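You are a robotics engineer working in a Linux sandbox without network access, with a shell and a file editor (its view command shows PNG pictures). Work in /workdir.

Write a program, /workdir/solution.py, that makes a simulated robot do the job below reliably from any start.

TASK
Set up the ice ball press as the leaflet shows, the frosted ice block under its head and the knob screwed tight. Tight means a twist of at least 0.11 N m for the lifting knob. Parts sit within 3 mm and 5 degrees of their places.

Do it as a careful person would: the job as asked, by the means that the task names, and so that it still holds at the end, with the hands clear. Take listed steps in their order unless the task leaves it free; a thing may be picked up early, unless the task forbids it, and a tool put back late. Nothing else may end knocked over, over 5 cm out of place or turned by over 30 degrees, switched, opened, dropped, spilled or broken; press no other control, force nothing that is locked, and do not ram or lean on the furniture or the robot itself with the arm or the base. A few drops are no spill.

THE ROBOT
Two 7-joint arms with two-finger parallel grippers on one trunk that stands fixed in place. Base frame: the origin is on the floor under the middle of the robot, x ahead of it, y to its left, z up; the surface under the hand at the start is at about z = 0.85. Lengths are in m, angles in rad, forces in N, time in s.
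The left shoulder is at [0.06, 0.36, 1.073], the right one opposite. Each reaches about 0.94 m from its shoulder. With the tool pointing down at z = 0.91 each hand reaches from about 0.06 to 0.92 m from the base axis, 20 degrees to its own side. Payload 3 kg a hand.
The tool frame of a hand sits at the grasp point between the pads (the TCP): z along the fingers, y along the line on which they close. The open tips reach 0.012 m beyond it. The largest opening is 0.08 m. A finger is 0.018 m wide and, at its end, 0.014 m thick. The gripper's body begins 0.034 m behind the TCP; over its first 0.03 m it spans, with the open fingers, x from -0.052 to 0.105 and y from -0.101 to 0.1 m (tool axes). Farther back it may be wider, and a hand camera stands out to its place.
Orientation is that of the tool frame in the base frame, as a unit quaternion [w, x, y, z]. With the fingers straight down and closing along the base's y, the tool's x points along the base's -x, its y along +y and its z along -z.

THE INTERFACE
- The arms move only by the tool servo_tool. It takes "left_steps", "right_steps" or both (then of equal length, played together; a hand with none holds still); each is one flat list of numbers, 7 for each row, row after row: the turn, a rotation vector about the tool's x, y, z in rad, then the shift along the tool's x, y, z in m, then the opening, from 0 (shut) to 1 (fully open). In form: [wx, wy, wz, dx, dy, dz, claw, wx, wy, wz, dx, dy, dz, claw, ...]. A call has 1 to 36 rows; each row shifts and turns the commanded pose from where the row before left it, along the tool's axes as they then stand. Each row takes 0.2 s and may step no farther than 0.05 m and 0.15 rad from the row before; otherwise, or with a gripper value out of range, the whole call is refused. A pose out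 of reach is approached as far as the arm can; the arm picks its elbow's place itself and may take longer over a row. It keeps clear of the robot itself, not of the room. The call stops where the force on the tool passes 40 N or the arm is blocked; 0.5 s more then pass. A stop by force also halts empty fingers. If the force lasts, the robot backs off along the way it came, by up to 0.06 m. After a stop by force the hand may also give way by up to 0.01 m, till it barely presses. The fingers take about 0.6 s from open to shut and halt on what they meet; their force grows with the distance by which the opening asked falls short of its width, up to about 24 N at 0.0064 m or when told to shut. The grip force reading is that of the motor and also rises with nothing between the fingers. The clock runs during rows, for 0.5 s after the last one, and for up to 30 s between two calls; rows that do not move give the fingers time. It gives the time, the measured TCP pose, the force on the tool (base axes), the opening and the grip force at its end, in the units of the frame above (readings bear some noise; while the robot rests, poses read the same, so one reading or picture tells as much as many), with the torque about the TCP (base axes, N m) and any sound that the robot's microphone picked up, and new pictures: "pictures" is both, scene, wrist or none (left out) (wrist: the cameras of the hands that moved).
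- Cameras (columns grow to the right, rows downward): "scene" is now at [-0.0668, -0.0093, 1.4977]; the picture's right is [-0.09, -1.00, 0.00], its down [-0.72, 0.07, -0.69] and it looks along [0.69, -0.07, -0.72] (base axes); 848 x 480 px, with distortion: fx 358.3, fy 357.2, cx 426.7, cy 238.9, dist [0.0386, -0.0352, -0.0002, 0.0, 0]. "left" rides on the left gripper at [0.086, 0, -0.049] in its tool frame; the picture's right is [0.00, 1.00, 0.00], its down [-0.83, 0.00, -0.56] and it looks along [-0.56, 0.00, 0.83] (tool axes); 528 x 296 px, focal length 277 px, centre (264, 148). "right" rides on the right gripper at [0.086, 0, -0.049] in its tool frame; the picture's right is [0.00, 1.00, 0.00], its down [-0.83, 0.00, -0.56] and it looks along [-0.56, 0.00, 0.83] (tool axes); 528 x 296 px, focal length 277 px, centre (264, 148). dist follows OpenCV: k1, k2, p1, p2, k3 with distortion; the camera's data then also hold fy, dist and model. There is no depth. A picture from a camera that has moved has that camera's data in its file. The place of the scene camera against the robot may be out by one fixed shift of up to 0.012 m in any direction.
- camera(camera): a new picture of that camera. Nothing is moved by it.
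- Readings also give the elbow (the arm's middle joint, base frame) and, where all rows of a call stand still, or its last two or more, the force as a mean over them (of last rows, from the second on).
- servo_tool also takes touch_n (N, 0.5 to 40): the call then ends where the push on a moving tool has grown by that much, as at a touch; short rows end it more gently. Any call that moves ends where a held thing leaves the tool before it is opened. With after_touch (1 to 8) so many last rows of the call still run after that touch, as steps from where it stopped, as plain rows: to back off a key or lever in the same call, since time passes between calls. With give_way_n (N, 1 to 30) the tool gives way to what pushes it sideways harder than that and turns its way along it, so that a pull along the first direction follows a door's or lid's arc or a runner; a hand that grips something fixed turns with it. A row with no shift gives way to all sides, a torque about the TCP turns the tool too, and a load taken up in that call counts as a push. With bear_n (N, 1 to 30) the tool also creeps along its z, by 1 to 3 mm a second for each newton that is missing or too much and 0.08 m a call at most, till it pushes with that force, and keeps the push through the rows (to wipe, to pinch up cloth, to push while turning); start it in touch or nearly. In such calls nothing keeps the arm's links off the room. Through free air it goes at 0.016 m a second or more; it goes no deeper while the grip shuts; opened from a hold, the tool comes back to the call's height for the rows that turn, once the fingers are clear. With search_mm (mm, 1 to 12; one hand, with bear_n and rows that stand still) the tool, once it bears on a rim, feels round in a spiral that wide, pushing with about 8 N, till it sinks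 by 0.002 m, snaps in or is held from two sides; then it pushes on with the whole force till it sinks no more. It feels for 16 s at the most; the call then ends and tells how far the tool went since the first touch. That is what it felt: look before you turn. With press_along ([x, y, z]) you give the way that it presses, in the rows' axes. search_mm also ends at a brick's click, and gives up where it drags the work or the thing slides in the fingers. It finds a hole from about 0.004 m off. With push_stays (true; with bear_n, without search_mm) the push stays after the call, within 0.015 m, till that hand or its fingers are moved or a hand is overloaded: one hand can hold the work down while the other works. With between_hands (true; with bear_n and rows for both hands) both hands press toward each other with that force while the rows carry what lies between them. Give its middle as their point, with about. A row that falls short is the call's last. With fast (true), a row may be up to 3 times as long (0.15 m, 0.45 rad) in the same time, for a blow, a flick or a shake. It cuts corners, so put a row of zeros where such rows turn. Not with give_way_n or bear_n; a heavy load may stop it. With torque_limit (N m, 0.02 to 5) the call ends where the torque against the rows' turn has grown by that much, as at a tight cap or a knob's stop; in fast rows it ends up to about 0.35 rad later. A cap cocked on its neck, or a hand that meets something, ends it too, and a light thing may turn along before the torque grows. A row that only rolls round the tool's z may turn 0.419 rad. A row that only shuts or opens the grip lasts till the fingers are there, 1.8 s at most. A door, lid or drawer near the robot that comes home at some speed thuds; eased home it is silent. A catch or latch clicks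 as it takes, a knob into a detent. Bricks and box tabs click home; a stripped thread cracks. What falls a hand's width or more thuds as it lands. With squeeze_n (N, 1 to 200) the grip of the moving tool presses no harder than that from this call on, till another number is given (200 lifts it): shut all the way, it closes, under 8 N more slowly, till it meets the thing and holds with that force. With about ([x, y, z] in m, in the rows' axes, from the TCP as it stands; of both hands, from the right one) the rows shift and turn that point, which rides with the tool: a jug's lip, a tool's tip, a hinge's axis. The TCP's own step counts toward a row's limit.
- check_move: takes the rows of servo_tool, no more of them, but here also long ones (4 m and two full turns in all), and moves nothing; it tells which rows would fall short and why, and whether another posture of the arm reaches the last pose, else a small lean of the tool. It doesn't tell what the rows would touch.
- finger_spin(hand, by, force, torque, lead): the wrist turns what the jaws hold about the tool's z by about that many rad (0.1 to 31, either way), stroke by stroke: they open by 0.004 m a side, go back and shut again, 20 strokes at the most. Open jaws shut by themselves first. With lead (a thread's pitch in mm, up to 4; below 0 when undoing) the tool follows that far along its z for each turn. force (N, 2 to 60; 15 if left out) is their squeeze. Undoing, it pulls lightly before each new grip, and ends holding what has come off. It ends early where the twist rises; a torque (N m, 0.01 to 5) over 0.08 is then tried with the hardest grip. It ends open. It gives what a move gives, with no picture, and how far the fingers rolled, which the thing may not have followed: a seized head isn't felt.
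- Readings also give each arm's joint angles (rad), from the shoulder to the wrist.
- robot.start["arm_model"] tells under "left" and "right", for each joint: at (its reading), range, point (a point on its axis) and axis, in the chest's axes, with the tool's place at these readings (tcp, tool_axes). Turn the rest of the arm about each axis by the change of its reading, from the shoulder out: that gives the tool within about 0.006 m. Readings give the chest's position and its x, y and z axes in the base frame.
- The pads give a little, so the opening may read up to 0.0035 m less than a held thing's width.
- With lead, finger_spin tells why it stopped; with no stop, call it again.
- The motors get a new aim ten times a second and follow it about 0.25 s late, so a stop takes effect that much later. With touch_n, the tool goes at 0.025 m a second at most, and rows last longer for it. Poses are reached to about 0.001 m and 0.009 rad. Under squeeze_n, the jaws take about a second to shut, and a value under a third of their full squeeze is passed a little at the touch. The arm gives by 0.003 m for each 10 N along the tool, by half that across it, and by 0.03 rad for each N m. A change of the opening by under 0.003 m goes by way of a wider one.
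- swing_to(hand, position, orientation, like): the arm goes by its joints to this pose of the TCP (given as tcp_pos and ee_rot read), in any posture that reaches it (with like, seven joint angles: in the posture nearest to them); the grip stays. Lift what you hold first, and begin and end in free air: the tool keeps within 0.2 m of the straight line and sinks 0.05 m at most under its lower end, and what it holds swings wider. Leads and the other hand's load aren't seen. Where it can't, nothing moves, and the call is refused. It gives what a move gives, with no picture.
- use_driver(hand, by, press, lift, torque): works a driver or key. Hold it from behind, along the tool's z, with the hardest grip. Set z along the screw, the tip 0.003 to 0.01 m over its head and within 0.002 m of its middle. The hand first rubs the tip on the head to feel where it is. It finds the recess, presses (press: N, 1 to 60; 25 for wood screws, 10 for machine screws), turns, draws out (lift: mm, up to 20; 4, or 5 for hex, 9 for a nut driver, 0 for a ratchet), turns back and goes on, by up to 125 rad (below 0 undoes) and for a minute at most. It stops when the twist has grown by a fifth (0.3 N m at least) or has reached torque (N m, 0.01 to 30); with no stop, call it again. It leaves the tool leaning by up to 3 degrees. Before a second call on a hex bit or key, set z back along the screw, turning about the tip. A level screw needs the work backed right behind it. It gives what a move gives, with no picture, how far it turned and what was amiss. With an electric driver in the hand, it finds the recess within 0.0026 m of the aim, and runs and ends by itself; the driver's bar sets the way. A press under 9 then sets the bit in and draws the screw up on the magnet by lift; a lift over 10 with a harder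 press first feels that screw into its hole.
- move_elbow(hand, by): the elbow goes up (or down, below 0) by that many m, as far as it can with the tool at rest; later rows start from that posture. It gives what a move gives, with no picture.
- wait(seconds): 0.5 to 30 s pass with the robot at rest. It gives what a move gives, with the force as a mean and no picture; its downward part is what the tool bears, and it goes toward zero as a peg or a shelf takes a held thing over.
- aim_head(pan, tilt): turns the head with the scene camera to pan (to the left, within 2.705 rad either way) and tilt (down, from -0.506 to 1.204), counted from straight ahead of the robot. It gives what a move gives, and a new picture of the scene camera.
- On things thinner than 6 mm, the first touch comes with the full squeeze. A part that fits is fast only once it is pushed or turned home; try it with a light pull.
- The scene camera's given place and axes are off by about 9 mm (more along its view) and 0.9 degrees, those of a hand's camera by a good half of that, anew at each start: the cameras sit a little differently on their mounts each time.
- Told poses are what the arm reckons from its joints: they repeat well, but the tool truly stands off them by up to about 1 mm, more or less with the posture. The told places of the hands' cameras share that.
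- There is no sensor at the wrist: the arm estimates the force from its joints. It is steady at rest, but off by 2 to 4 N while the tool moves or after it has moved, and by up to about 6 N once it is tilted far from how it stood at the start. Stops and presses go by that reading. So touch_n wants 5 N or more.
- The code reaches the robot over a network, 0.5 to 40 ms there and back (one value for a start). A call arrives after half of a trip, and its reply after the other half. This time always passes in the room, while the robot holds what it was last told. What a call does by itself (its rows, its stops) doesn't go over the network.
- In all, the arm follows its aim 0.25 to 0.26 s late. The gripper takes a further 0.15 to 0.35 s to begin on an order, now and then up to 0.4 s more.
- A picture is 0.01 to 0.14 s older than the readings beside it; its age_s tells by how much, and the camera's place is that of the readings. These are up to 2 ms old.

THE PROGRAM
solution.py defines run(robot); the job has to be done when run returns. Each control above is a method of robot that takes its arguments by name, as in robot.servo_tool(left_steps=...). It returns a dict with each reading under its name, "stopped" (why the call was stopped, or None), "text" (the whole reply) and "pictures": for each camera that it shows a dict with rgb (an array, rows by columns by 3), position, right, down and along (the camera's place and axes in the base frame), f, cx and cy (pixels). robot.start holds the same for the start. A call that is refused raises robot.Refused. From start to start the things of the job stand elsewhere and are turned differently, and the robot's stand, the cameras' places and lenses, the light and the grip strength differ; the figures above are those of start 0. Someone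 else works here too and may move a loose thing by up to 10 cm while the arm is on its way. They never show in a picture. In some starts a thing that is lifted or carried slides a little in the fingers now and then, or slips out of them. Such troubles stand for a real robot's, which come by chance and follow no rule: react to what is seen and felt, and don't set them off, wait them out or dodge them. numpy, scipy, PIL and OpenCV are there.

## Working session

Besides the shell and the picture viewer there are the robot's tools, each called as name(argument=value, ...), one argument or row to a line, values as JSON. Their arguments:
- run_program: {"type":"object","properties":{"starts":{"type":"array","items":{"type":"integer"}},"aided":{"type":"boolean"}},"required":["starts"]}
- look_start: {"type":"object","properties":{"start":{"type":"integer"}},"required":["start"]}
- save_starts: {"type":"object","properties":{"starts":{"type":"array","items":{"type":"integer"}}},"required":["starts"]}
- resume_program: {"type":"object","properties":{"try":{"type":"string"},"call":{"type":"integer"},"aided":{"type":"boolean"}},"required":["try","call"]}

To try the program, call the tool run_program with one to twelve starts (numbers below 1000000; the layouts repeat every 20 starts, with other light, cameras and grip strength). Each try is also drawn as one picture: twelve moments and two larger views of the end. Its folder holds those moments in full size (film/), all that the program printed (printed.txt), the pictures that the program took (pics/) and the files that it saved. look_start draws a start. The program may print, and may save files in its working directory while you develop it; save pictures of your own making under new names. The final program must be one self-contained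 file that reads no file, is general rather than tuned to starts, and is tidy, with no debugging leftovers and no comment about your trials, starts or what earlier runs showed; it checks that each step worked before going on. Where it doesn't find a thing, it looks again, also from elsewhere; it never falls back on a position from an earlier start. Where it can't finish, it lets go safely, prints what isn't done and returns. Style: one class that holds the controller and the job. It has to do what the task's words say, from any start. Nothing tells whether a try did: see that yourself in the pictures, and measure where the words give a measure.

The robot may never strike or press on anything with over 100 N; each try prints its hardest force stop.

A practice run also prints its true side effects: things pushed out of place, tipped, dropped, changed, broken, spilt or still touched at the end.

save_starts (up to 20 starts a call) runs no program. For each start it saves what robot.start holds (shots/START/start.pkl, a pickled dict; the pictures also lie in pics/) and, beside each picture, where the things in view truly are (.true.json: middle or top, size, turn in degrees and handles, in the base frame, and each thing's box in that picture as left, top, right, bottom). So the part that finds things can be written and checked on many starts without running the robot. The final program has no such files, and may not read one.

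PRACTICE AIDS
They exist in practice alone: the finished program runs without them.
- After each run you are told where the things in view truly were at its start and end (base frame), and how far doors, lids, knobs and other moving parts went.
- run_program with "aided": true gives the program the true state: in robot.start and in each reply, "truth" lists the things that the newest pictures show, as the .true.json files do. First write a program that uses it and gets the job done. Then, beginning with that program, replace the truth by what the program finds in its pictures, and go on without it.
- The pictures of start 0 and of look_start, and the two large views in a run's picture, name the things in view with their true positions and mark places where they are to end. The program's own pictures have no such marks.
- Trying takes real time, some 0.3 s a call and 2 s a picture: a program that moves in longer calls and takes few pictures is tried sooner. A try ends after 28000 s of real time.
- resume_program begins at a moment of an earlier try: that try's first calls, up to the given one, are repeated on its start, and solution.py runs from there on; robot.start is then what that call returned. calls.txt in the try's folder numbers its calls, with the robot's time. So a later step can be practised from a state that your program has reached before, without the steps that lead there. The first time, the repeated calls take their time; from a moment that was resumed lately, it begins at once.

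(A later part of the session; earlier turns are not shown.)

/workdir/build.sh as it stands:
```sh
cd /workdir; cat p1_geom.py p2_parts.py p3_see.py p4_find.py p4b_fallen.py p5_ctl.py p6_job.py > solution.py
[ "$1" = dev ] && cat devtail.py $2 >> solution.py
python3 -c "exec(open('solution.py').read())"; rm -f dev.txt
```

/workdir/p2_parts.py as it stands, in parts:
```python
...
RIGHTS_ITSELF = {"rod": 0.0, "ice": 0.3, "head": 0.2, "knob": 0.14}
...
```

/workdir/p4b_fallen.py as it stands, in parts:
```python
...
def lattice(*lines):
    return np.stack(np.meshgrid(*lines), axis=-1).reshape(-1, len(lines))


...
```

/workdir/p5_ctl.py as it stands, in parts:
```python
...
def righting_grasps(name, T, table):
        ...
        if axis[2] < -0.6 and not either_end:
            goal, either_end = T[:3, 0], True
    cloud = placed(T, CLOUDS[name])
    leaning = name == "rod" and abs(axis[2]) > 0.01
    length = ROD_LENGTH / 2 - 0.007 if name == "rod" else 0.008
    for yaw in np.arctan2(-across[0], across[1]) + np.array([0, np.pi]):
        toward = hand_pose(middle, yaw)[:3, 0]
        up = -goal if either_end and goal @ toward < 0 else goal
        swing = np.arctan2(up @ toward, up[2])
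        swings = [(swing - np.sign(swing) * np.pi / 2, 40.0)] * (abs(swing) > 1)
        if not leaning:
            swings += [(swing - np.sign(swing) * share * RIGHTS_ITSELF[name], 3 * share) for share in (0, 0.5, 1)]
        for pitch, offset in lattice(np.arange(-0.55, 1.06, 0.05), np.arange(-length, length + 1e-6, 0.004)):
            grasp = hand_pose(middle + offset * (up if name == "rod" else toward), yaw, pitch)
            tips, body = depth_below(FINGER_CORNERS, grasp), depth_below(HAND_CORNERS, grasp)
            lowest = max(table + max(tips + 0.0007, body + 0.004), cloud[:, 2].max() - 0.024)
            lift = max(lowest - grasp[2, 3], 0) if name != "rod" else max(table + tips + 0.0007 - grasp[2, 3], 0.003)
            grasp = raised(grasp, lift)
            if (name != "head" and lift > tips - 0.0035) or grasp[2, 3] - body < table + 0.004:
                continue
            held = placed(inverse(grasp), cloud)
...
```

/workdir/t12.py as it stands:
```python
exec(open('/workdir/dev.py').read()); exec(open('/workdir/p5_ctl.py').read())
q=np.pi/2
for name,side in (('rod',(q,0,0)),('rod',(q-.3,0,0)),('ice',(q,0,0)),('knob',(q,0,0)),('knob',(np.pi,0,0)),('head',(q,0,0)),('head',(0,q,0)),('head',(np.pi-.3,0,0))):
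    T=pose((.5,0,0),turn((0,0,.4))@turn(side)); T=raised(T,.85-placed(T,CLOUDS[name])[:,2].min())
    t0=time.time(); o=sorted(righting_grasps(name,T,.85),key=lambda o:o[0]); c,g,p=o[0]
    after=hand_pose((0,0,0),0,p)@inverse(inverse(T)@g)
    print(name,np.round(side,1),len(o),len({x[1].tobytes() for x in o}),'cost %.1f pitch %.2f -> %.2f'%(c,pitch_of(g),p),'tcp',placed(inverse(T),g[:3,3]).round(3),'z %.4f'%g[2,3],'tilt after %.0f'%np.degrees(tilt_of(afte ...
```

```bash
cd /workdir && cat p1_geom.py p2_parts.py p3_see.py
```

```text
"""Sets up the ice ball press: guide rods, ice block, head, and the knob screwed tight.

Every part is found by laying its known shape over the edges in the pictures. The hand
cameras are first calibrated on the press base; each part is then measured on the table,
measured again in the fingers, lowered by touch, and checked in its place.
"""
from types import SimpleNamespace as Record

import cv2
import numpy as np
from scipy.spatial import ConvexHull
from scipy.spatial.transform import Rotation

# ---------------------------------------------------------------- poses (4 x 4 matrices)

UP = np.array([0.0, 0.0, 1.0])
DOWN = np.diag([-1.0, 1.0, -1.0])


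def pose(position=(0, 0, 0), axes=np.eye(3)):
    T = np.eye(4)
    T[:3, :3], T[:3, 3] = axes, position
    return T


def turn(vector):
    return cv2.Rodrigues(np.array(vector, float))[0]


def turn_between(a, b):
    """The rotation vector, in the axes of pose a, that turns a into b."""
    return Rotation.from_matrix(a[:3, :3].T @ b[:3, :3]).as_rotvec()


def upright(x, y, z, yaw=0.0):
    return pose((x, y, z), turn((0, 0, yaw)))


def hand_pose(position, yaw, pitch=0.0):
    """Fingers down; at yaw 0 the hand's camera is on the robot's side."""
    return pose(position, turn((0, 0, yaw)) @ DOWN @ turn((0, pitch, 0)))


def nudged(T, step):
    """T after a shift step[:3] and a turn step[3:] in its own axes."""
    return T @ pose(step[:3], turn(step[3:6]))


def shifted(T, shift):
    return pose(shift) @ T


def raised(T, height):
    return shifted(T, height * UP)


def placed(T, points):
    return np.asarray(points) @ T[:3, :3].T + T[:3, 3]


def inverse(T):
    return pose(-T[:3, :3].T @ T[:3, 3], T[:3, :3].T)


def yaw_of(T):
    return np.arctan2(T[1, 0], T[0, 0])


def levelled(T, z):
    return upright(T[0, 3], T[1, 3], z, yaw_of(T))


def heading(T):
    """The yaw of a hand pose."""
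    return np.arctan2(-T[0, 1], T[1, 1])


def pitch_of(T):
    """How far a hand pose raises the camera's side."""
    return np.arctan2(T[2, 0], -T[2, 2])


def tilt_of(T):
    return np.arccos(np.clip(T[2, 2], -1, 1))


def wrapped(angle, period=2 * np.pi):
    return (angle + period / 2) % period - period / 2


def apart(a, b):
    """The level distance between two poses."""
    return np.linalg.norm(a[:2, 3] - b[:2, 3])


# ---------------------------------------------------------------- shapes

def ring(radius, z, x=0.0, corners=32):
    a = (np.arange(corners) + 0.5) * 2 * np.pi / corners
    return np.c_[x + radius * np.cos(a), radius * np.sin(a), np.full(corners, z)]


def plate(length, width, radius, z):
    """The outline of a rectangle with rounded corners."""
    points = []
    for k, (sx, sy) in enumerate(((1, 1), (-1, 1), (-1, -1), (1, -1))):
        for a in (k + np.linspace(0, 1, 5)) * np.pi / 2:
            points.append((sx * (length / 2 - radius) + radius * np.cos(a),
                           sy * (width / 2 - radius) + radius * np.sin(a), z))
    return np.array(points)


def solid(*layers):
    """The convex body around some point sets."""
    points = np.vstack(layers)
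    planes = ConvexHull(points).equations
    _, first = np.unique(planes.round(5), axis=0, return_index=True)
    return Record(points=points, planes=planes[first])


def box(xs, ys, zs):
    return solid([(x, y, z) for x in xs for y in ys for z in zs])


def shape(solids, outlines=(), lines=()):
    """Bodies, the silhouettes (body number, look) and the flat closed lines (points, look).

    The look tells how the inside of an edge differs from its outside.
    """
    return Record(solids=solids, outlines=outlines, lines=lines)


DARK, WARM, COOL, ANY = range(4)
FAINT = 0.015            # the weakest step in brightness that counts as an edge
GOOD = 0.62              # the share of a thing's edges that a picture has to bear out

# The parts, each with its origin in the middle of its foot (m).
BLOCK_TOP, SEAT, HOLE_FOOT, HOLE_SPAN = 0.056, 0.053, 0.032, 0.036
ROD_LENGTH, ROD_RADIUS = 0.11, 0.005
HOLDER_TOP, HOLDER_FOOT, HOLDER_SPAN = 0.03, 0.008, 0.03
ICE_HEIGHT, ICE_RADIUS = 0.044, 0.024
HEAD_HEIGHT, HEAD_WIDTH, HEAD_RECESS, STUD_TOP = 0.042, 0.058, 0.003, 0.053
KNOB_HEIGHT, KNOB_WIDTH, THREAD_PITCH = 0.03, 0.0345, 1.25


def prism(length, width, radius, low, high, bevel=0.0005):
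    inner = (length - 2 * bevel, width - 2 * bevel, radius - bevel)
    return solid(plate(*inner, low), plate(length, width, radius, low + bevel),
                 plate(length, width, radius, high - bevel), plate(*inner, high))


def cylinder(radius, low, high, bevel, corners=32):
    inner = radius - bevel
    return solid(*(ring(r, z, 0, corners) for r, z in (
        (inner, low), (radius, low + bevel), (radius, high - bevel), (inner, high))))


# The leaflet leans back from the middle of its lower edge; its view from above is a landmark.
SHEET = pose((0, 0, 0.0057), turn((np.pi / 2 - 0.545, 0, 0)))
PANEL = SHEET @ pose((0.1268, 0.0626, 0))

SHAPES = {
    "leaflet": shape(
        [solid(placed(SHEET, box((-0.212, 0.212), (-0.004, 0.305), (-0.006, -0.0006)).points))], [],
        [(placed(PANEL, plate(0.134, 0.1034, 0.005, 0)), DARK),
         (placed(PANEL, plate(0.0872, 0.0514, 0.004, 0)), WARM),
         (placed(PANEL, ring(0.0156, 0)), DARK)]),
    "base": shape(
        [prism(0.1492, 0.1153, 0.0055, 0, 0.0115), prism(0.098, 0.065, 0.005, 0.005, BLOCK_TOP)],
        [(0, DARK)],
        [(plate(0.098, 0.065, 0.005, BLOCK_TOP), ANY), (ring(0.0253, BLOCK_TOP), ANY),
         (ring(0.0053, BLOCK_TOP, HOLE_SPAN), DARK), (ring(0.0053, BLOCK_TOP, -HOLE_SPAN), DARK)]),
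    "holder": shape([prism(0.1096, 0.0434, 0.002, 0, HOLDER_TOP)], [(0, WARM)]),
    "rod": shape([solid(*(ring(r, z, 0, 24) for r, z in (
        (0.0038, 0), (ROD_RADIUS, 0.0025), (ROD_RADIUS, ROD_LENGTH - 0.0025), (0.0038, ROD_LENGTH))))],
        [(0, ANY)]),
    "ice": shape([cylinder(ICE_RADIUS, 0, ICE_HEIGHT, 0.0015)], [(0, COOL)],
                 [(ring(ICE_RADIUS, ICE_HEIGHT - 0.0015), ANY)]),
    "head": shape(
        [prism(0.098, HEAD_WIDTH, 0.005, 0, HEAD_HEIGHT, 0.0008),
         cylinder(0.004, HEAD_HEIGHT, STUD_TOP, 0.0008, 16)],
        [(0, WARM)],
        [(ring(0.0057, HEAD_HEIGHT, x), DARK) for x in (HOLE_SPAN, -HOLE_SPAN)]),
    "knob": shape([cylinder(0.0175, 0.015, KNOB_HEIGHT, 0.001, 12),
                   cylinder(0.0105, 0, 0.016, 0.0004)], [(0, DARK), (1, DARK)]),
}
SYMMETRY = {"leaflet": 2 * np.pi, "base": np.pi, "holder": np.pi, "head": np.pi,
            "knob": np.pi / 6, "ice": 0.0, "rod": 0.0}

MIDDLES = {"rod": ROD_LENGTH / 2 * UP, "ice": ICE_HEIGHT / 2 * UP, "head": HEAD_HEIGHT / 2 * UP,
           "knob": 0.02 * UP}

# The lean from which a part that is let go surely falls back onto its foot (rad).
RIGHTS_ITSELF = {"rod": 0.0, "ice": 0.3, "head": 0.2, "knob": 0.14}

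# How far above its foot each part is gripped, how wide it is there and how far the jaws open.
GRIPS = {"rod": Record(height=0.094, width=0.0097, opening=0.04),
         "ice": Record(height=0.0455, width=0.0475, opening=0.074),
         "head": Record(height=0.034, width=HEAD_WIDTH, opening=0.08),
         "knob": Record(height=0.0255, width=KNOB_WIDTH, opening=0.06)}

# ---------------------------------------------------------------- the hand, in the tool's axes

FULL_OPENING, TIP = 0.08, 0.012
CAMERA_AXES = np.array([[0, -0.8269, -0.5624], [1, 0, 0], [0, -0.5624, 0.8269]])
CAMERA = pose((0.086, 0, -0.049), CAMERA_AXES / np.linalg.norm(CAMERA_AXES, axis=0))
HAND_BOXES = [((-0.024, 0.024), (-0.101, 0.101), (-0.05, -0.034)),
              ((-0.032, 0.032), (-0.104, 0.104), (-0.13, -0.05)),
              ((-0.052, -0.03), (-0.011, 0.011), (-0.08, -0.045)),
              ((0.066, 0.105), (-0.02, 0.02), (-0.12, -0.037)),
              ((-0.06, 0.06), (-0.06, 0.06), (-0.3, -0.1))]


def finger_boxes(opening):
    boxes = []
    for near, far, zs in ((0.0, 0.015, (-0.008, TIP)), (0.003, 0.027, (-0.034, -0.008))):
        for side in (1, -1):
            ys = sorted(side * (opening / 2 + y) for y in (near, far))
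            boxes.append(((-0.0105, 0.0105), ys, zs))
    return boxes


HAND_CORNERS = np.vstack([box(*sides).points for sides in HAND_BOXES])
FINGER_CORNERS = box((-0.009, 0.009), (-0.02, 0.02), (0, TIP)).points


def surface_points(form, spacing):
    """A cloud of points over the bodies of a shape."""
    cloud = []
    for body in form.solids:
        for a, b, c in body.points[ConvexHull(body.points).simplices]:
            n = int(max(map(np.linalg.norm, (a - b, b - c, c - a))) / spacing) + 1
            i, j = np.tril_indices(n + 1)
            cloud.append(a + np.outer(i / n, b - a) + np.outer(j / n, c - b))
    cloud = np.vstack(cloud)
    return cloud[np.unique((cloud / spacing).round(), axis=0, return_index=True)[1]]


CLOUDS = {name: surface_points(form, 0.01 if name == "leaflet" else 0.004)
          for name, form in SHAPES.items()}


def gap(boxes, T, cloud):
    """The distance from boxes at pose T to a cloud of points, below zero if they overlap."""
    boxes = np.array(boxes)
    local = placed(inverse(T), cloud)[:, None]
    outside = np.maximum(boxes[..., 0] - local, local - boxes[..., 1])
    return (np.linalg.norm(np.maximum(outside, 0), axis=2) + np.minimum(outside.max(2), 0)).min()

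# ---------------------------------------------------------------- pictures

def make_view(picture):
    """A picture without distortion, with its camera's pose as told and as corrected."""
    rgb = np.asarray(picture["rgb"], np.float32)
    focal = np.array([picture["f"], picture.get("fy", picture["f"])], float)
    centre = np.array([picture["cx"], picture["cy"]], float) - 0.5
    if picture.get("dist") is not None:
        K = np.array([[focal[0], 0, centre[0]], [0, focal[1], centre[1]], [0, 0, 1]])
        rgb = cv2.undistort(rgb, K, np.array(picture["dist"], float))
    u, _, v = np.linalg.svd(np.array([picture[k] for k in ("right", "down", "along")], float).T)
    told = pose(picture["position"], u @ v)
    gray = rgb.mean(2)
    ratio = np.log((rgb[..., 0] + 1) / (rgb[..., 2] + 1))
    plain = (gray > np.percentile(gray, 40)) & (ratio < np.percentile(ratio, 10) + 0.35)
    white = np.median(rgb[plain if plain.any() else gray >= 0], axis=0) + 1
    rgb = rgb / white
    return Record(rgb=rgb, gray=rgb.mean(2), warm=rgb[..., 0] - rgb[..., 2], focal=focal,
                  centre=centre, size=np.array(gray.shape[::-1]), told=told, camera=told,
                  covers=[], tool=None, rough=False)


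def project(view, points, camera=None):
    local = placed(inverse(view.camera if camera is None else camera), points)
    return local[..., :2] / np.maximum(local[..., 2:], 0.005) * view.focal + view.centre


def on_level(view, pixel, z):
    """Where the ray through a pixel meets the level plane at height z."""
    ray = view.camera[:3, :3] @ np.r_[(np.asarray(pixel) - view.centre) / view.focal, 1]
    return view.camera[:3, 3] + ray * (z - view.camera[2, 3]) / min(ray[2], -1e-3)


def sample(image, pixels):
    flat = np.asarray(pixels, np.float32).reshape(-1, 2)
    rows = np.resize(flat, (len(flat) // 1024 + 1, 1024, 2))
    values = cv2.remap(image, rows, None, cv2.INTER_LINEAR, borderMode=cv2.BORDER_REPLICATE)
    return values.ravel()[:len(flat)].reshape(pixels.shape[:-1])


def behind(body, T, eye, points, margin):
    """Which points a body at pose T, grown by the margin, hides from the eye."""
    eye, points = placed(inverse(T), eye), placed(inverse(T), points)
    height = body.planes[:, :3] @ eye + body.planes[:, 3] - margin
    slope = (points - eye) @ body.planes[:, :3].T
    share = -height / np.where(np.abs(slope) < 1e-12, 1e-12, slope)
    enter = np.where(slope < 0, share, 0).max(1)
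    leave = np.where(slope >= 0, share, 1).min(1)
    return enter < np.minimum(leave, 1)


def along_loop(view, T, loop, spacing):
    """Evenly spaced points of a closed line, with their outward normals in the picture."""
    loop = np.vstack([loop, loop[:1]])
    pixels = project(view, placed(T, loop))
    sides = np.diff(pixels, axis=0)
    lengths = np.linalg.norm(sides, axis=1) + 1e-9
    ends = np.r_[0, np.cumsum(lengths)]
    count = int(np.clip(ends[-1] / spacing, 12, 400))
    at = (np.arange(count) + 0.5) * ends[-1] / count
    k = np.searchsorted(ends, at) - 1
    points = loop[k] + (loop[k + 1] - loop[k]) * ((at - ends[k]) / lengths[k])[:, None]
    sense = np.sign(np.sum(pixels[:-1, 0] * pixels[1:, 1] - pixels[1:, 0] * pixels[:-1, 1]))
    return points, sense * sides[k, ::-1] * (1, -1) / lengths[k, None]


def visible_edges(view, form, T, spacing=3.0):
    """The edge points of a shape at pose T that the camera should see."""
    eye = view.camera[:3, 3]
    loops = [(points, look, None) for points, look in form.lines]
    for k, look in form.outlines:
        corners = form.solids[k].points
        pixels = project(view, placed(T, corners)).astype(np.float32)
        loops.append((corners[cv2.convexHull(pixels, returnPoints=False)[:, 0]], look, k))
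    found = []
    for number, (loop, look, own) in enumerate(loops):
        points, normals = along_loop(view, T, loop, spacing)
        world = placed(T, points)
        pixels = project(view, world)
        keep = np.all((pixels > 3) & (pixels < view.size - 4), axis=1)
        for k, body in enumerate(form.solids):
            if k != own:
                keep &= ~behind(body, T, eye, world, -0.0004)
            if k != own and own is not None and (k, look) in form.outlines:
                keep &= ~behind(body, T, eye, 2 * world - eye, 0.0)
        for body, at in view.covers:
            keep &= ~behind(body, at, eye, world, 0.0015)
        found.append((points[keep], normals[keep], np.full(keep.sum(), look),
                      np.full(keep.sum(), number)))
    points, normals, looks, numbers = (np.concatenate(column) for column in zip(*found))
    return Record(points=points, normals=normals, looks=looks, loops=numbers)


def contrast(looks, gray, warm):
    """How strongly steps in brightness and warmth (inside less outside) bear out the looks."""
    looks = looks.reshape(looks.shape + (1,) * (gray.ndim - 1))
    return np.select([looks == DARK, looks == WARM, looks == COOL],
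                     [-gray, warm, 0.5 * np.abs(gray) - 2 * warm], np.hypot(gray, warm))


def find_edges(view, edges, T, reach):
    """Looks across each edge point, up to reach pixels, for the edge in the picture."""
    pixels = project(view, placed(T, edges.points))
    offsets = np.arange(-reach - 1.5, reach + 1.6, 0.5)
    sideways = edges.normals[:, ::-1] * (1, -1)
    grid = (pixels[:, None, None] + offsets[:, None, None] * edges.normals[:, None, None]
            + np.array([-1.0, 0.0, 1.0])[:, None] * sideways[:, None, None])
    gray, warm = (sample(image, grid).mean(2) for image in (view.gray, view.warm))
    strength = contrast(edges.looks, gray[:, :-4] - gray[:, 4:], warm[:, :-4] - warm[:, 4:])
    offsets, middle = offsets[3:-3], strength[:, 1:-1]
    peaks = (middle >= strength[:, :-2]) & (middle > strength[:, 2:])
    merit = np.where(peaks, middle, 0) * np.exp(-0.5 * (offsets / reach) ** 2)
    rows, best = np.arange(len(pixels)), merit.argmax(1)
    a, b, c = (strength[rows, best + k] for k in range(3))
    offset = offsets[best] + 0.25 * np.clip((c - a) / np.maximum(2 * b - a - c, 1e-6), -1, 1)
    weight = np.clip((merit[rows, best] - FAINT) / (3 * FAINT), 0, 1)
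    return pixels + offset[:, None] * edges.normals, weight


def solve(misses, weights, start, spread, scale):
    """Robust least squares: pixel misses(x) against a prior of the given spread about zero."""
    x, free = start.copy(), np.flatnonzero(spread)
    for _ in range(4):
        miss = misses(x)
        slopes = np.array([(misses(x + 1e-5 * np.eye(len(x))[k]) - miss) / 1e-5 for k in free])
        weighted = slopes * weights / (1 + (miss / scale) ** 2) ** 2
        prior = 1 / spread[free] ** 2
        x[free] -= np.linalg.solve(weighted @ slopes.T + np.diag(prior),
                                   weighted @ miss + prior * x[free])
    return x


def misfit(view, edges, found, T, camera=None):
    return ((project(view, placed(T, edges.points), camera) - found) * edges.normals).sum(1)


def agreement(view, form, T):
    """The share of a shape's visible edge points that the picture shows, and their number."""
    edges = visible_edges(view, form, T)
    if len(edges.points) < 10:
        return 0.0, 0
    found, weight = find_edges(view, edges, T, 2.5)
    return np.mean((np.abs(misfit(view, edges, found, T)) < 1.2) & (weight > 0.2)), len(found)


def fit(views, form, guess, spread, reaches=(6, 4, 2.5, 2.5), pivot=np.eye(4)):
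    """The pose that suits the pictures, within the spread about a pivot fixed in the shape."""
    def moved(x):
        return nudged(guess @ pivot, x) @ inverse(pivot)

    x = np.zeros(6)
    for reach in reaches:
        seen = [(view, visible_edges(view, form, moved(x))) for view in views]
        seen = [(view, edges, *find_edges(view, edges, moved(x), reach))
                for view, edges in seen if len(edges.points) >= 10]
        if not seen:
            break
        x = solve(lambda x: np.concatenate([misfit(*s[:3], moved(x)) for s in seen]),
                  np.concatenate([s[3] for s in seen]), x, np.array(spread), 0.5 * reach)
    return moved(x)


def best_match(views, form, poses, shifts, blur):
    """The pose and shift, out of all their pairs, with the most contrast on the shape's edges."""
    scores = np.zeros((len(poses), len(shifts)))
    for view in views:
        gray, warm = (cv2.GaussianBlur(image, (0, 0), blur) for image in (view.gray, view.warm))
        for row, T in zip(scores, poses):
            edges = visible_edges(view, form, T, 5.0)
            if len(edges.points) >= 10:
                pixels = project(view, placed(T, edges.points)[:, None] + shifts)
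                across = 1.5 * blur * edges.normals[:, None]
                steps = (sample(image, pixels - across) - sample(image, pixels + across)
                         for image in (gray, warm))
                row += np.tanh(contrast(edges.looks, *steps) / (8 * FAINT)).mean(0)
    row, column = np.unravel_index(scores.argmax(), scores.shape)
    return shifted(poses[row], shifts[column])


def slide_match(view, form, guess, radius, yaws=(0.0,)):
    """The best level shift (up to radius) and turn of a shape."""
    distance = np.linalg.norm(guess[:3, 3] - view.camera[:3, 3])
    step = max(1.5 * distance / view.focal[0], radius / 18)
    line = np.arange(-int(radius / step), int(radius / step) + 1) * step
    shifts = np.array([(x, y, 0) for x in line for y in line if np.hypot(x, y) <= radius])
    poses = [pose(guess[:3, 3], turn((0, 0, yaw)) @ guess[:3, :3]) for yaw in yaws]
    return best_match([view], form, poses, shifts, 0.6 * step * view.focal[0] / distance)
```

```bash
cd /workdir && cat p4_find.py p4b_fallen.py; cat dev.py show.py
```

```text
# ---------------------------------------------------------------- finding things

SNUG = (0.001, 0.001, 0.001, 0.01, 0.01, 0)      # the spread of a part in its seat


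def colour_mask(view, name):
    """The pixels that have the colour of a thing."""
    gray, warm = (cv2.GaussianBlur(image, (0, 0), 0.8) for image in (view.gray, view.warm))
    ratio = warm / (gray + 0.01)
    if name in ("head", "leaflet"):
        return ratio > 0.78
    if name == "holder":
        return (ratio > 0.3) & (ratio < 0.78) & (gray > 0.2)
    if name == "ice":
        return (ratio < -0.055) & (gray > 0.6)
    return (gray < 0.5) & (ratio < 0.3)


def coloured_part(name):
    """The points that bound the part of a thing that has its colour."""
    form = SHAPES[name]
    return form.lines[1][0] if name == "leaflet" else form.solids[0].points


def outline_of(view, points):
    pixels = np.clip(project(view, points), -4000, 4000)
    return cv2.convexHull(pixels.round().astype(np.int32))


def colour_share(view, name, T):
    """How much of the picture inside a thing's outline has the thing's colour."""
    inside = np.zeros(view.gray.shape, np.uint8)
    cv2.fillConvexPoly(inside, outline_of(view, placed(T, coloured_part(name))), 1)
    for body, at in view.covers:
        cv2.fillConvexPoly(inside, outline_of(view, placed(at, body.points)), 0)
    return colour_mask(view, name)[inside > 0].mean() if inside.any() else 1.0


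def credit(view, name, T):
    """From 0 to 1, how well the picture shows the thing at pose T."""
    share, count = agreement(view, SHAPES[name], T)
    if count < 12 or (name != "rod" and colour_share(view, name, T) < 0.25):
        return 0.0
    return share


def resting_spread(view, name):
    """How freely a fit may shift and turn a thing that stands on the table."""
    if view.rough:
        return (0.01, 0.01, 0.01, 0.01, 0.01, 0.2)
    if name == "head":
        return (0.01, 0.01, 0.002, 0.03, 0.03, 0.2)
    return (0.01, 0.01, 0, 0, 0, 0 if name == "ice" else 0.2)


def refine(view, name, guess, radius, swing):
    """The pose of a standing thing within radius and swing of the guess, and its credit."""
    form, period = SHAPES[name], SYMMETRY[name]
    swing = min(swing, period / 2)
    yaws = np.linspace(-swing, swing, 2 * int(np.ceil(swing / 0.13)) + 1)
    T = fit([view], form, slide_match(view, form, guess, radius, yaws), resting_spread(view, name),
            (10, 6, 4, 2.5, 2.5) if view.rough else (6, 4, 2.5, 2.5))
    return T, credit(view, name, T)


def search(view, name, table, allowed):
    """The best match for a standing thing among the allowed patches of its colour, or None."""
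    mask = cv2.morphologyEx(colour_mask(view, name).astype(np.uint8), cv2.MORPH_OPEN, np.ones((2, 2)))
    _, _, stats, centres = cv2.connectedComponentsWithStats(mask)
    part = coloured_part(name)
    middle = (part.min(0) + part.max(0)) / 2
    best = (GOOD, None)
    for area, centre in zip(stats[1:, cv2.CC_STAT_AREA], centres[1:]):
        if area < 20:
            continue
        T = pose(on_level(view, centre, table + middle[2]), turn((0, 0, -np.pi / 2))) @ pose(-middle)
        pixels = project(view, placed(T, part)).astype(np.float32)
        if not allowed(T) or not 0.2 < area / (cv2.contourArea(cv2.convexHull(pixels)) + 1) < 3:
            continue
        T, score = refine(view, name, T, 0.03, 0.3 if name == "leaflet" else np.pi)
        if score > best[0] and allowed(T):
            best = (score, T)
    return best[1]


def within_reach(T):
    return 0.2 < T[0, 3] < 1.1 and abs(T[1, 3]) < 0.6


def before_leaflet(view, leaflet, T):
    """Whether a pose lies on the work surface, rather than among the leaflet's drawings."""
    x, y, _ = placed(inverse(leaflet), T[:3, 3])
    drawn = behind(SHAPES["leaflet"].solids[0], leaflet, view.camera[:3, 3],
                   T[None, :3, 3] + 0.015 * UP, 0.0)[0]
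    return abs(x) < 0.35 and -0.42 < y < 0.2 and not drawn


def fit_mount(sightings, table, height_spread):
    """The camera's error on its mount and the base's pose that explain all views of the base."""
    form, guess = SHAPES["base"], levelled(sightings[0][1], table)
    spread = np.array([0.005] * 3 + [0.01] * 3 + [0.02, 0.02, height_spread, 0, 0, 0.1])
    x = np.zeros(12)
    for first in (True, False, False):
        seen = []
        for view, T in sightings:
            if not first:
                view.camera, T = nudged(view.told, x[:6]), nudged(guess, x[6:])
            edges = visible_edges(view, form, T)
            seen.append((view, edges, *find_edges(view, edges, T, 2.5)))

        def misses(x):
            return np.concatenate([
                misfit(view, edges, found, nudged(guess, x[6:]), nudged(view.told, x[:6]))
                for view, edges, found, _ in seen])

        x = solve(misses, np.concatenate([s[3] for s in seen]), x, spread, 10 if first else 1)
    if min(credit(view, "base", nudged(guess, x[6:])) for view, _ in sightings) < 0.7:
        raise RuntimeError("the views of the base do not agree")
    return nudged(np.eye(4), x[:6]), nudged(guess, x[6:])



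def foot_credit(view, name, T):
    """How well the picture bears out the edges round the foot of a held part."""
    edges = visible_edges(view, SHAPES[name], T, 1.5)
    found, weight = find_edges(view, edges, T, 2.5)
    good = (np.abs(misfit(view, edges, found, T)) < 1.2) & (weight > 0.2)
    low = edges.points[:, 2] < 0.002
    return good[low].mean() if low.sum() > 4 else 0.0


def in_fingers(view, name, grip, height_known):
    """The pose of a held part that has slid along the fingers or swung between them."""
    form, before = SHAPES[name], view.tool @ inverse(grip)
    swings = np.arange(-0.2, 0.21, 0.01 if name == "rod" else 0.04)
    slides = [0.0] if height_known else np.arange(-0.006, 0.0141, 0.0007)
    sideways = [0.0] if name == "rod" else np.arange(-0.006, 0.0061, 0.0007)
    if name == "rod" and not height_known:
        swings = [0.0]
    poses = [nudged(view.tool, (0, 0, 0, 0, swing, 0)) @ inverse(grip) for swing in swings]
    shifts = np.array([(x, 0, z) for x in sideways for z in slides]) @ view.tool[:3, :3].T
    T = best_match([view], form, poses, shifts, 1.0)
    spread = (0 if name == "rod" else 0.001, 0.0003, 0 if height_known else 0.001, 0.002, 0.01, 0)
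    return fit([view], form, T, spread, (3, 2.5), inverse(T) @ view.tool)


# ---------------------------------------------------------------- finding parts that have fallen

def grain_of(view, distance):
    """Which way the lines of a picture run (as doubled angles), leaving out known things' edges."""
    down, right = np.gradient(cv2.GaussianBlur(view.gray, (0, 0), 0.7))
    unknown = np.ones(view.gray.shape, np.float32)
    for body, T in view.covers:
        points, heights = placed(T, body.points), body.points[:, 2]
        if T is view.tool or body is SHAPES["leaflet"].solids[0]:
            cv2.fillConvexPoly(unknown, outline_of(view, points), 0)
        for part in (points, points[heights > heights.mean()], points[heights < heights.mean()]):
            cv2.polylines(unknown, [outline_of(view, part)], True, 0, 7)
    blur = 0.7 * ROD_RADIUS * view.focal[0] / distance
    slope = right + 1j * down
    slope *= unknown * np.abs(slope) / (np.abs(slope) ** 2 + (2 * FAINT) ** 2)

    def spread(field):
        return cv2.GaussianBlur(field.real, (0, 0), blur) + 1j * cv2.GaussianBlur(field.imag, (0, 0), blur)

    def doubled(field):
        return field ** 2 / (np.abs(field) + 1e-9)

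    # A lone edge, whose slopes all point one way, cancels out.
    grain = spread(doubled(slope)) - doubled(spread(slope))
    return grain.real.astype(np.float32), grain.imag.astype(np.float32)


def streak_scores(view, grain, middles, axis):
    """How much a picture looks like a rod along the axis through each of the middles."""
    stations = np.r_[-0.075, -0.065, np.linspace(-0.05, 0.05, 11), 0.065, 0.075]
    pixels = project(view, middles[:, None] + stations[:, None] * axis)
    angle = 2 * np.arctan2(*(pixels[:, -1] - pixels[:, 0]).T[::-1])[:, None]
    lined = -sample(grain[0], pixels) * np.cos(angle) - sample(grain[1], pixels) * np.sin(angle)
    lined *= np.all((pixels > 0) & (pixels < view.size - 1), axis=2)
    return lined[:, 2:-2].mean(1) - 0.75 * np.maximum(lined[:, [0, 1, -2, -1]], 0).mean(1)


def rod_matches(views, middles, directions):
    """For each middle, the best score of a rod there and its axis, out of some (yaw, slope)."""
    grains = [grain_of(view, np.linalg.norm(middles.mean(0) - view.camera[:3, 3])) for view in views]
    axes = np.array([turn((0, 0, yaw)) @ turn((0, -slope, 0))[:, 0] for yaw, slope in directions])
    scores = np.array([np.mean([streak_scores(view, grain, middles, axis)
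                                for view, grain in zip(views, grains)], axis=0) for axis in axes])
    return scores.max(0), axes[scores.argmax(0)]


def along_axis(middle, axis, name):
    """A pose of a round part with this middle and axis; its y is level."""
    across = np.cross(UP, axis) if abs(axis[2]) < 0.999 else np.array([0.0, 1.0, 0.0])
    across /= np.linalg.norm(across)
    return pose(middle, np.c_[np.cross(across, axis), across, axis]) @ pose(-MIDDLES[name])


def lattice(*lines):
    return np.stack(np.meshgrid(*lines), axis=-1).reshape(-1, len(lines))


def suspects(view, name, leaflet):
    """Rough poses, the likeliest first, where an overview may show a lost part."""
    if name == "rod":
        middles = placed(leaflet, lattice(np.arange(-0.3, 0.3, 0.003), np.arange(-0.44, 0.03, 0.003), [0.01]))
        scores, axes = rod_matches([view], middles, lattice(np.arange(0, np.pi, 0.06), [0.0]))
        tall = middles + (ROD_LENGTH / 2 - 0.01) * UP
        standing = rod_matches([view], tall, [(0, np.pi / 2)])
        scores, axes, middles = np.r_[scores, standing[0]], np.r_[axes, standing[1]], np.r_[middles, tall]
        found = []
        while len(found) < 3 and scores.max() > 0.1:
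            best = scores.argmax()
            found.append(along_axis(middles[best], axes[best], name))
            scores[np.linalg.norm(middles - middles[best], axis=1) < 0.05] = 0
        return found
    found = []
    for pixel, area in patches(view, name):
        T = pose(on_level(view, pixel, leaflet[2, 3] + 0.022) - MIDDLES[name])
        share = area / (cv2.contourArea(outline_of(view, placed(T, coloured_part(name)))) + 1)
        if 0.25 < share < 2.5 and before_leaflet(view, leaflet, T):
            found.append((abs(np.log(share)), T))
    return [T for _, T in sorted(found, key=lambda pair: pair[0])[:3]]


def patches(view, name):
    """The middles and areas of the patches with a part's colour, but for known things like it."""
    mask = colour_mask(view, name).astype(np.uint8)
    for body, T in view.covers:
        if T is view.tool or body is SHAPES["leaflet"].solids[0] or (
                name == "knob" and body is SHAPES["base"].solids[0]):
            cv2.fillConvexPoly(mask, outline_of(view, placed(T, body.points)), 0)
    mask = cv2.morphologyEx(mask, cv2.MORPH_OPEN, np.ones((5, 5)))
    _, _, stats, centres = cv2.connectedComponentsWithStats(mask)
    return list(zip(centres[1:], stats[1:, cv2.CC_STAT_AREA]))


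def resolve_rod(views, guess, table):
    """The pose of a lying or leaning rod from views on both sides of it, or None."""
    if tilt_of(guess) < 0.1:
        T = levelled(guess, table)
        line = np.arange(-0.01, 0.0101, 0.001)
        T = best_match(views, SHAPES["rod"], [T], lattice(line, line, [0.0]), 1.0)
        T = fit(views, SHAPES["rod"], T, (0.003, 0.003, 0, 0, 0, 0), (3, 2.5))
        return T if min(credit(view, "rod", T) for view in views) > GOOD else None
    middle, axis = placed(guess, MIDDLES["rod"]), guess[:3, 2]
    for step, count, swing in ((0.003, 8, 0.07), (0.001, 4, 0.02)):
        yaw, slope = np.arctan2(axis[1], axis[0]), np.arcsin(axis[2])
        line = step * np.arange(-count, count + 1)
        middles = middle + lattice(line, line, line)
        middles = middles[middles[:, 2] > table + ROD_RADIUS - 0.002]
        scores, axes = rod_matches(views, middles, lattice(
            yaw + swing * np.arange(-3, 4), slope + swing * np.arange(-count, count + 1)))
        middle, axis = middles[scores.argmax()], axes[scores.argmax()]
    if middle[2] < table + ROD_RADIUS + 0.0035 and abs(axis[2]) < 0.055:
        middle[2], axis = table + ROD_RADIUS, axis * (1, 1, 0) / np.hypot(*axis[:2])
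    return along_axis(middle, axis, "rod") if scores.max() > 0.25 else None


def resolve_part(views, name, guess):
    """The pose of a part that may have come to rest on any side, from two views, or None."""
    rays = []
    for view in views:
        expected = project(view, placed(guess, MIDDLES[name]))
        near = [(area / (40 + np.linalg.norm(pixel - expected)) ** 2, *pixel)
                for pixel, area in patches(view, name)]
        if not near:
            return None
        ray = on_level(view, max(near)[1:], 0.0) - view.camera[:3, 3]
        rays.append((np.eye(3) - np.outer(ray, ray) / (ray @ ray), view.camera[:3, 3]))
    middle = np.linalg.solve(sum(P for P, _ in rays), sum(P @ eye for P, eye in rays))
    quarter = np.pi / 2
    sides = {"ice": [(0, 0, 0), (quarter, 0, 0)],
             "knob": [(0, 0, 0), (quarter, 0, 0), (np.pi, 0, 0)],
             "head": [(0, 0, 0), (quarter, 0, 0), (0, quarter, 0), (np.pi, 0, 0)]}[name]
    form, pivot = SHAPES[name], pose(MIDDLES[name])
    line = np.arange(-0.009, 0.0091, 0.0015)
    best = (0.0, None)
    for side in sides:
        starts = [pose(middle, turn((0, 0, yaw)) @ turn(side)) @ inverse(pivot)
                  for yaw in np.arange(0, 2 * np.pi, np.pi / 12)]
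        for first in range(0, 24, 4):
            T = best_match(views, form, starts[first:first + 4], lattice(line, line, line[2:-2:2]), 2.0)
            T = fit(views, form, T, (0.01,) * 3 + (0.15,) * 3, (10, 6, 4, 2.5, 2.5), pivot)
            score = np.mean([credit(view, name, T) for view in views]) + 0.03 * (tilt_of(T) < 0.1)
            if score > best[0]:
                best = (score, T)
    return best[1] if best[0] > GOOD else None
import pickle,sys,glob,json,time
for f in ('p1_geom.py','p2_parts.py','p3_see.py','p4_find.py','p4b_fallen.py'): exec(open('/workdir/'+f).read())
np.set_printoptions(suppress=True,precision=4,linewidth=200)
def draw(v,items,k=2,box=None):
    im=np.clip((v.rgb/1.5)**0.8*255,0,255).astype('uint8'); im=cv2.resize(im,None,fx=k,fy=k,interpolation=cv2.INTER_CUBIC)
    for form,T in items:
        e=visible_edges(v,form,T)
        if not len(e.points): continue
        f,w=find_edges(v,e,T,2.5); ok=(np.abs(misfit(v,e,f,T))<1.2)&(w>.2)
        for p,o in zip(project(v,placed(T,e.points)),ok): cv2.circle(im,tuple(np.round((p+.5)*k-.5).astype(int).tolist()),1 if k>1 else 0,(0,255,0) if o else (255,0,0),-1)
    return im if box is None else im[box[1]*k:box[3]*k,box[0]*k:box[2]*k]
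def sheet(ims,cols,name='v/a.png'):
    h=max(i.shape[0] for i in ims); w=max(i.shape[1] for i in ims); W=np.zeros((h*((len(ims)+cols-1)//cols),w*cols,3),'uint8')
    for k,i in enumerate(ims): W[k//cols*h:k//cols*h+i.shape[0],k%cols*w:k%cols*w+i.shape[1]]=i
    cv2.imwrite('/workdir/'+name,W[...,::-1])
NAMES={'ice press base':'base','guide rod':'rod','frosted ice block':'ice','press head':'head','lifting knob':'knob','rod holder':'holder','leaflet':'leaflet'}
def truth_poses(things):
    out=[]
    for t in things:
        n=NAMES.get(t['name'])
        if n:
            T=upright(*t['centre'][:2],t['centre'][2]-t['size'][2]/2,np.radians(t['yaw']))
            if n=='leaflet': T=upright(*t['centre'][:2],.85,np.radians(t['yaw']))@pose((0,-.097,0))
            if n=='holder': T=T@upright(0,0,0,np.pi/2)
            out.append((n,T))
    return out
def shot(s,c):
    d=pickle.load(open(f'/workdir/shots/{s}/start.pkl','rb'))
    return make_view(d['pictures'][c]),truth_poses(json.load(open(f'/workdir/shots/{s}/pics/000_{c}.true.json'))['things'])
exec(open('/workdir/dev.py').read())
def kind(k): return k.split()[0]
def load(run):
    run=sorted(glob.glob("/workdir/runs/*"))[-1] if run=="last" else glob.glob("/workdir/runs/%03d_start%s"%(int(str(run).split(":")[0]),(str(run)+":*").split(":")[1]))[0]
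    return pickle.load(open(run+'/log.pkl','rb'))
def view_of(l,skip=()):
    v=make_view(l['pic']); v.hand=l['hand']
    if 'camera' in l:
        v.camera,v.told,v.tool,v.opening=l['camera'],l['told'],l['tool'],l['opening']
        if v.tool is not None: v.covers=[(box(*s),v.tool) for s in finger_boxes(v.opening)]
        th=dict(l['things'])
        if l['held']: th[l['held'][0]]=v.tool@inverse(l['held'][1])
        v.covers+=[(b,T) for k,T in th.items() if k not in skip for b in SHAPES[kind(k)].solids]
    return v
if __name__=='__main__' and len(sys.argv)>2 and sys.argv[0].endswith('show.py'):
    L=load(sys.argv[1]); k=int(sys.argv[3]) if len(sys.argv)>3 else 1; bx=eval(sys.argv[4]) if len(sys.argv)>4 else None
    ims=[]
    for i in eval(sys.argv[2]):
        l=L[i]; v=view_of(l,[n for n,_ in l['fits']])
        im=draw(v,[(SHAPES[kind(n)],T) for n,T in l['fits']],k,bx if l['hand']!='scene' else (160,90,688,386)).copy()
        cv2.putText(im,f"{i}{l['tag']}",(3,12),0,.45,(255,255,0)); ims.append(im)
    sheet(ims,max(1,1600//ims[0].shape[1]))
```

```bash
cd /workdir && python3 - <<'E'
s=open('p5_ctl.py').read()
old=s[s.index("        swing = np.arctan2(up @ toward, up[2])"):s.index("        for pitch, offset in lattice(np.arange(-0.55")]
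new='''        whole = np.arctan2(up @ toward, up[2])
        swings = [(whole - np.sign(whole) * np.pi / 2, 40.0)] if abs(whole) > 1 else []
        if not leaning:
            swings += [(whole - np.sign(whole) * share * RIGHTS_ITSELF[name], 3 * share) for share in (0, 0.5, 1)]
'''
s=s.replace(old,new)
open('p5_ctl.py','w').write(s)
E
python3 t12.py
```

```text
rod [1.6 0.  0. ] 2079 1239 cost 0.4 pitch -0.05 -> 1.52 tcp [0.    0.008 0.039] z 0.8631 tilt after 180 0.4s
rod [1.3 0.  0. ] 966 966 cost 40.0 pitch 0.00 -> 0.30 tcp [0.    0.003 0.056] z 0.8733 tilt after 90 0.2s
ice [1.6 0.  0. ] 268 204 cost 2.8 pitch -0.50 -> 0.92 tcp [0.    0.    0.026] z 0.8739 tilt after 9 0.2s
knob [1.6 0.  0. ] 327 308 cost 4.6 pitch 1.05 -> -0.45 tcp [0.    0.01  0.024] z 0.8767 tilt after 4 0.1s
knob [3.1 0.  0. ] 295 289 cost 8.0 pitch -0.45 -> 0.98 tcp [-0.008  0.     0.014] z 0.8664 tilt after 98 0.1s
head [1.6 0.  0. ] 208 90 cost 1.5 pitch -0.20 -> 1.37 tcp [0.004 0.005 0.021] z 0.8840 tilt after 90 0.4s
head [0.  1.6 0. ] 278 210 cost 2.8 pitch -0.50 -> 0.97 tcp [-0.025  0.     0.025] z 0.9240 tilt after 6 0.3s
head [2.8 0.  0. ] 210 90 cost 1.5 pitch -0.20 -> 1.37 tcp [-0.004  0.001  0.017] z 0.8848 tilt after 90 0.4s
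```

```bash
cd /workdir && sh build.sh dev
```

```text
(no output)
```

run_program(
  starts=[7,9],
  aided=true,
)

```text
start 7: the program ran to its end; ended at 1108 s after 847 calls; force stops 0; side effects: press rod0 on the floor; pressed on wallx+ with the arm or base; picture: runs/016_start7/film.png
truly, at the start (base frame, m): ice press base middle [0.514, 0.076, 0.878], turned 148.0 degrees; guide rod middle [0.478, 0.245, 0.913], turned -96.0 degrees; guide rod middle [0.538, 0.239, 0.913], turned -96.0 degrees; frosted ice block middle [0.402, 0.224, 0.872], turned 168.0 degrees; press head middle [0.511, -0.16, 0.876], turned -118.0 degrees; lifting knob middle [0.582, -0.06, 0.865], turned 142.0 degrees; rod holder middle [0.508, 0.242, 0.865], turned -96.0 degrees; leaflet middle [0.749, 0.03, 0.983], turned -90.0 degrees; mug middle [0.398, -0.4, 0.957], turned -120.0 degrees; kettle lid middle [0.659, -0.465, 1.125], turned to -0.0 degrees (shut 0.0, open 82.0); kettle middle [0.658, -0.493, 1.024], turned -90.0 degrees; kettle base middle [0.658, -0.462, 0.921], turned -90.0 degrees
truly, at the end (base frame, m): ice press base middle [0.514, 0.076, 0.878], turned 148.0 degrees; guide rod middle [0.544, 0.056, 0.937], turned 163.0 degrees; frosted ice block middle [0.402, 0.224, 0.872], turned 168.0 degrees; press head middle [0.511, -0.16, 0.876], turned -118.0 degrees; lifting knob middle [0.582, -0.06, 0.865], turned 142.0 degrees; mug middle [0.398, -0.4, 0.957], turned -120.0 degrees; rod holder middle [0.508, 0.242, 0.865], turned -96.0 degrees; kettle switch middle [0.561, -0.517, 0.948], turned to 0.0 degrees (shut 0.0, open 14.0); kettle middle [0.658, -0.493, 1.024], turned -90.0 degrees; kettle base middle [0.658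, -0.462, 0.921], turned -90.0 degrees; mug middle [0.438, -0.7, 0.957], turned -70.0 degrees; leaflet middle [0.749, 0.03, 0.983], turned -90.0 degrees
truly, parts that move: kettle lid turns from 0 (shut) to 82 (open) degrees: -0 at the start, -0 to -0 on the way, -0 at the end; kettle switch turns from 0 (shut) to 14 (open) degrees: 0 at the start, 0 to 0 on the way, 0 at the end

start 9: the program ran to its end; ended at 398 s after 178 calls; force stops 0; side effects: none; picture: runs/016_start9/film.png
truly, at the start (base frame, m): ice press base middle [0.516, 0.06, 0.878], turned 83.0 degrees; guide rod middle [0.437, 0.225, 0.913], turned -75.0 degrees; guide rod middle [0.495, 0.241, 0.913], turned -75.0 degrees; frosted ice block middle [0.398, 0.046, 0.872], turned -107.0 degrees; press head middle [0.507, -0.116, 0.876], turned -57.0 degrees; lifting knob middle [0.404, -0.066, 0.865], turned 169.0 degrees; kettle lid middle [0.659, -0.465, 1.125], turned to -0.0 degrees (shut 0.0, open 82.0); kettle middle [0.658, -0.493, 1.024], turned -90.0 degrees; kettle base middle [0.658, -0.462, 0.921], turned -90.0 degrees; mug middle [0.398, -0.4, 0.957], turned -120.0 degrees; leaflet middle [0.715, 0.027, 0.983], turned -91.0 degrees; kettle switch middle [0.562, -0.517, 0.948], turned to 0.0 degrees (shut 0.0, open 14.0); rod holder middle [0.466, 0.233, 0.865], turned -75.0 degrees
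truly, at the end (base frame, m): ice press base middle [0.516, 0.06, 0.878], turned 83.0 degrees; guide rod middle [0.512, 0.024, 0.937], turned -64.0 degrees; guide rod middle [0.521, 0.095, 0.937], turned -63.0 degrees; frosted ice block middle [0.516, 0.06, 0.925], turned 170.0 degrees; press head middle [0.516, 0.059, 0.97], turned -99.0 degrees; lifting knob middle [0.516, 0.059, 1.001], turned 157.0 degrees; mug middle [0.398, -0.4, 0.957], turned -120.0 degrees; rod holder middle [0.466, 0.233, 0.865], turned -75.0 degrees; kettle switch middle [0.562, -0.517, 0.948], turned to 0.0 degrees (shut 0.0, open 14.0); kettle middle [0.658, -0.493, 1.024], turned -90.0 degrees; kettle base middle [0.658, -0.462, 0.921], turned -90.0 degrees; mug middle [0.438, -0.7, 0.957], turned -70.0 degrees
truly, parts that move: kettle lid turns from 0 (shut) to 82 (open) degrees: -0 at the start, -0 to -0 on the way, -0 at the end; kettle switch turns from 0 (shut) to 14 (open) degrees: 0 at the start, 0 to 0 on the way, 0 at the end
```

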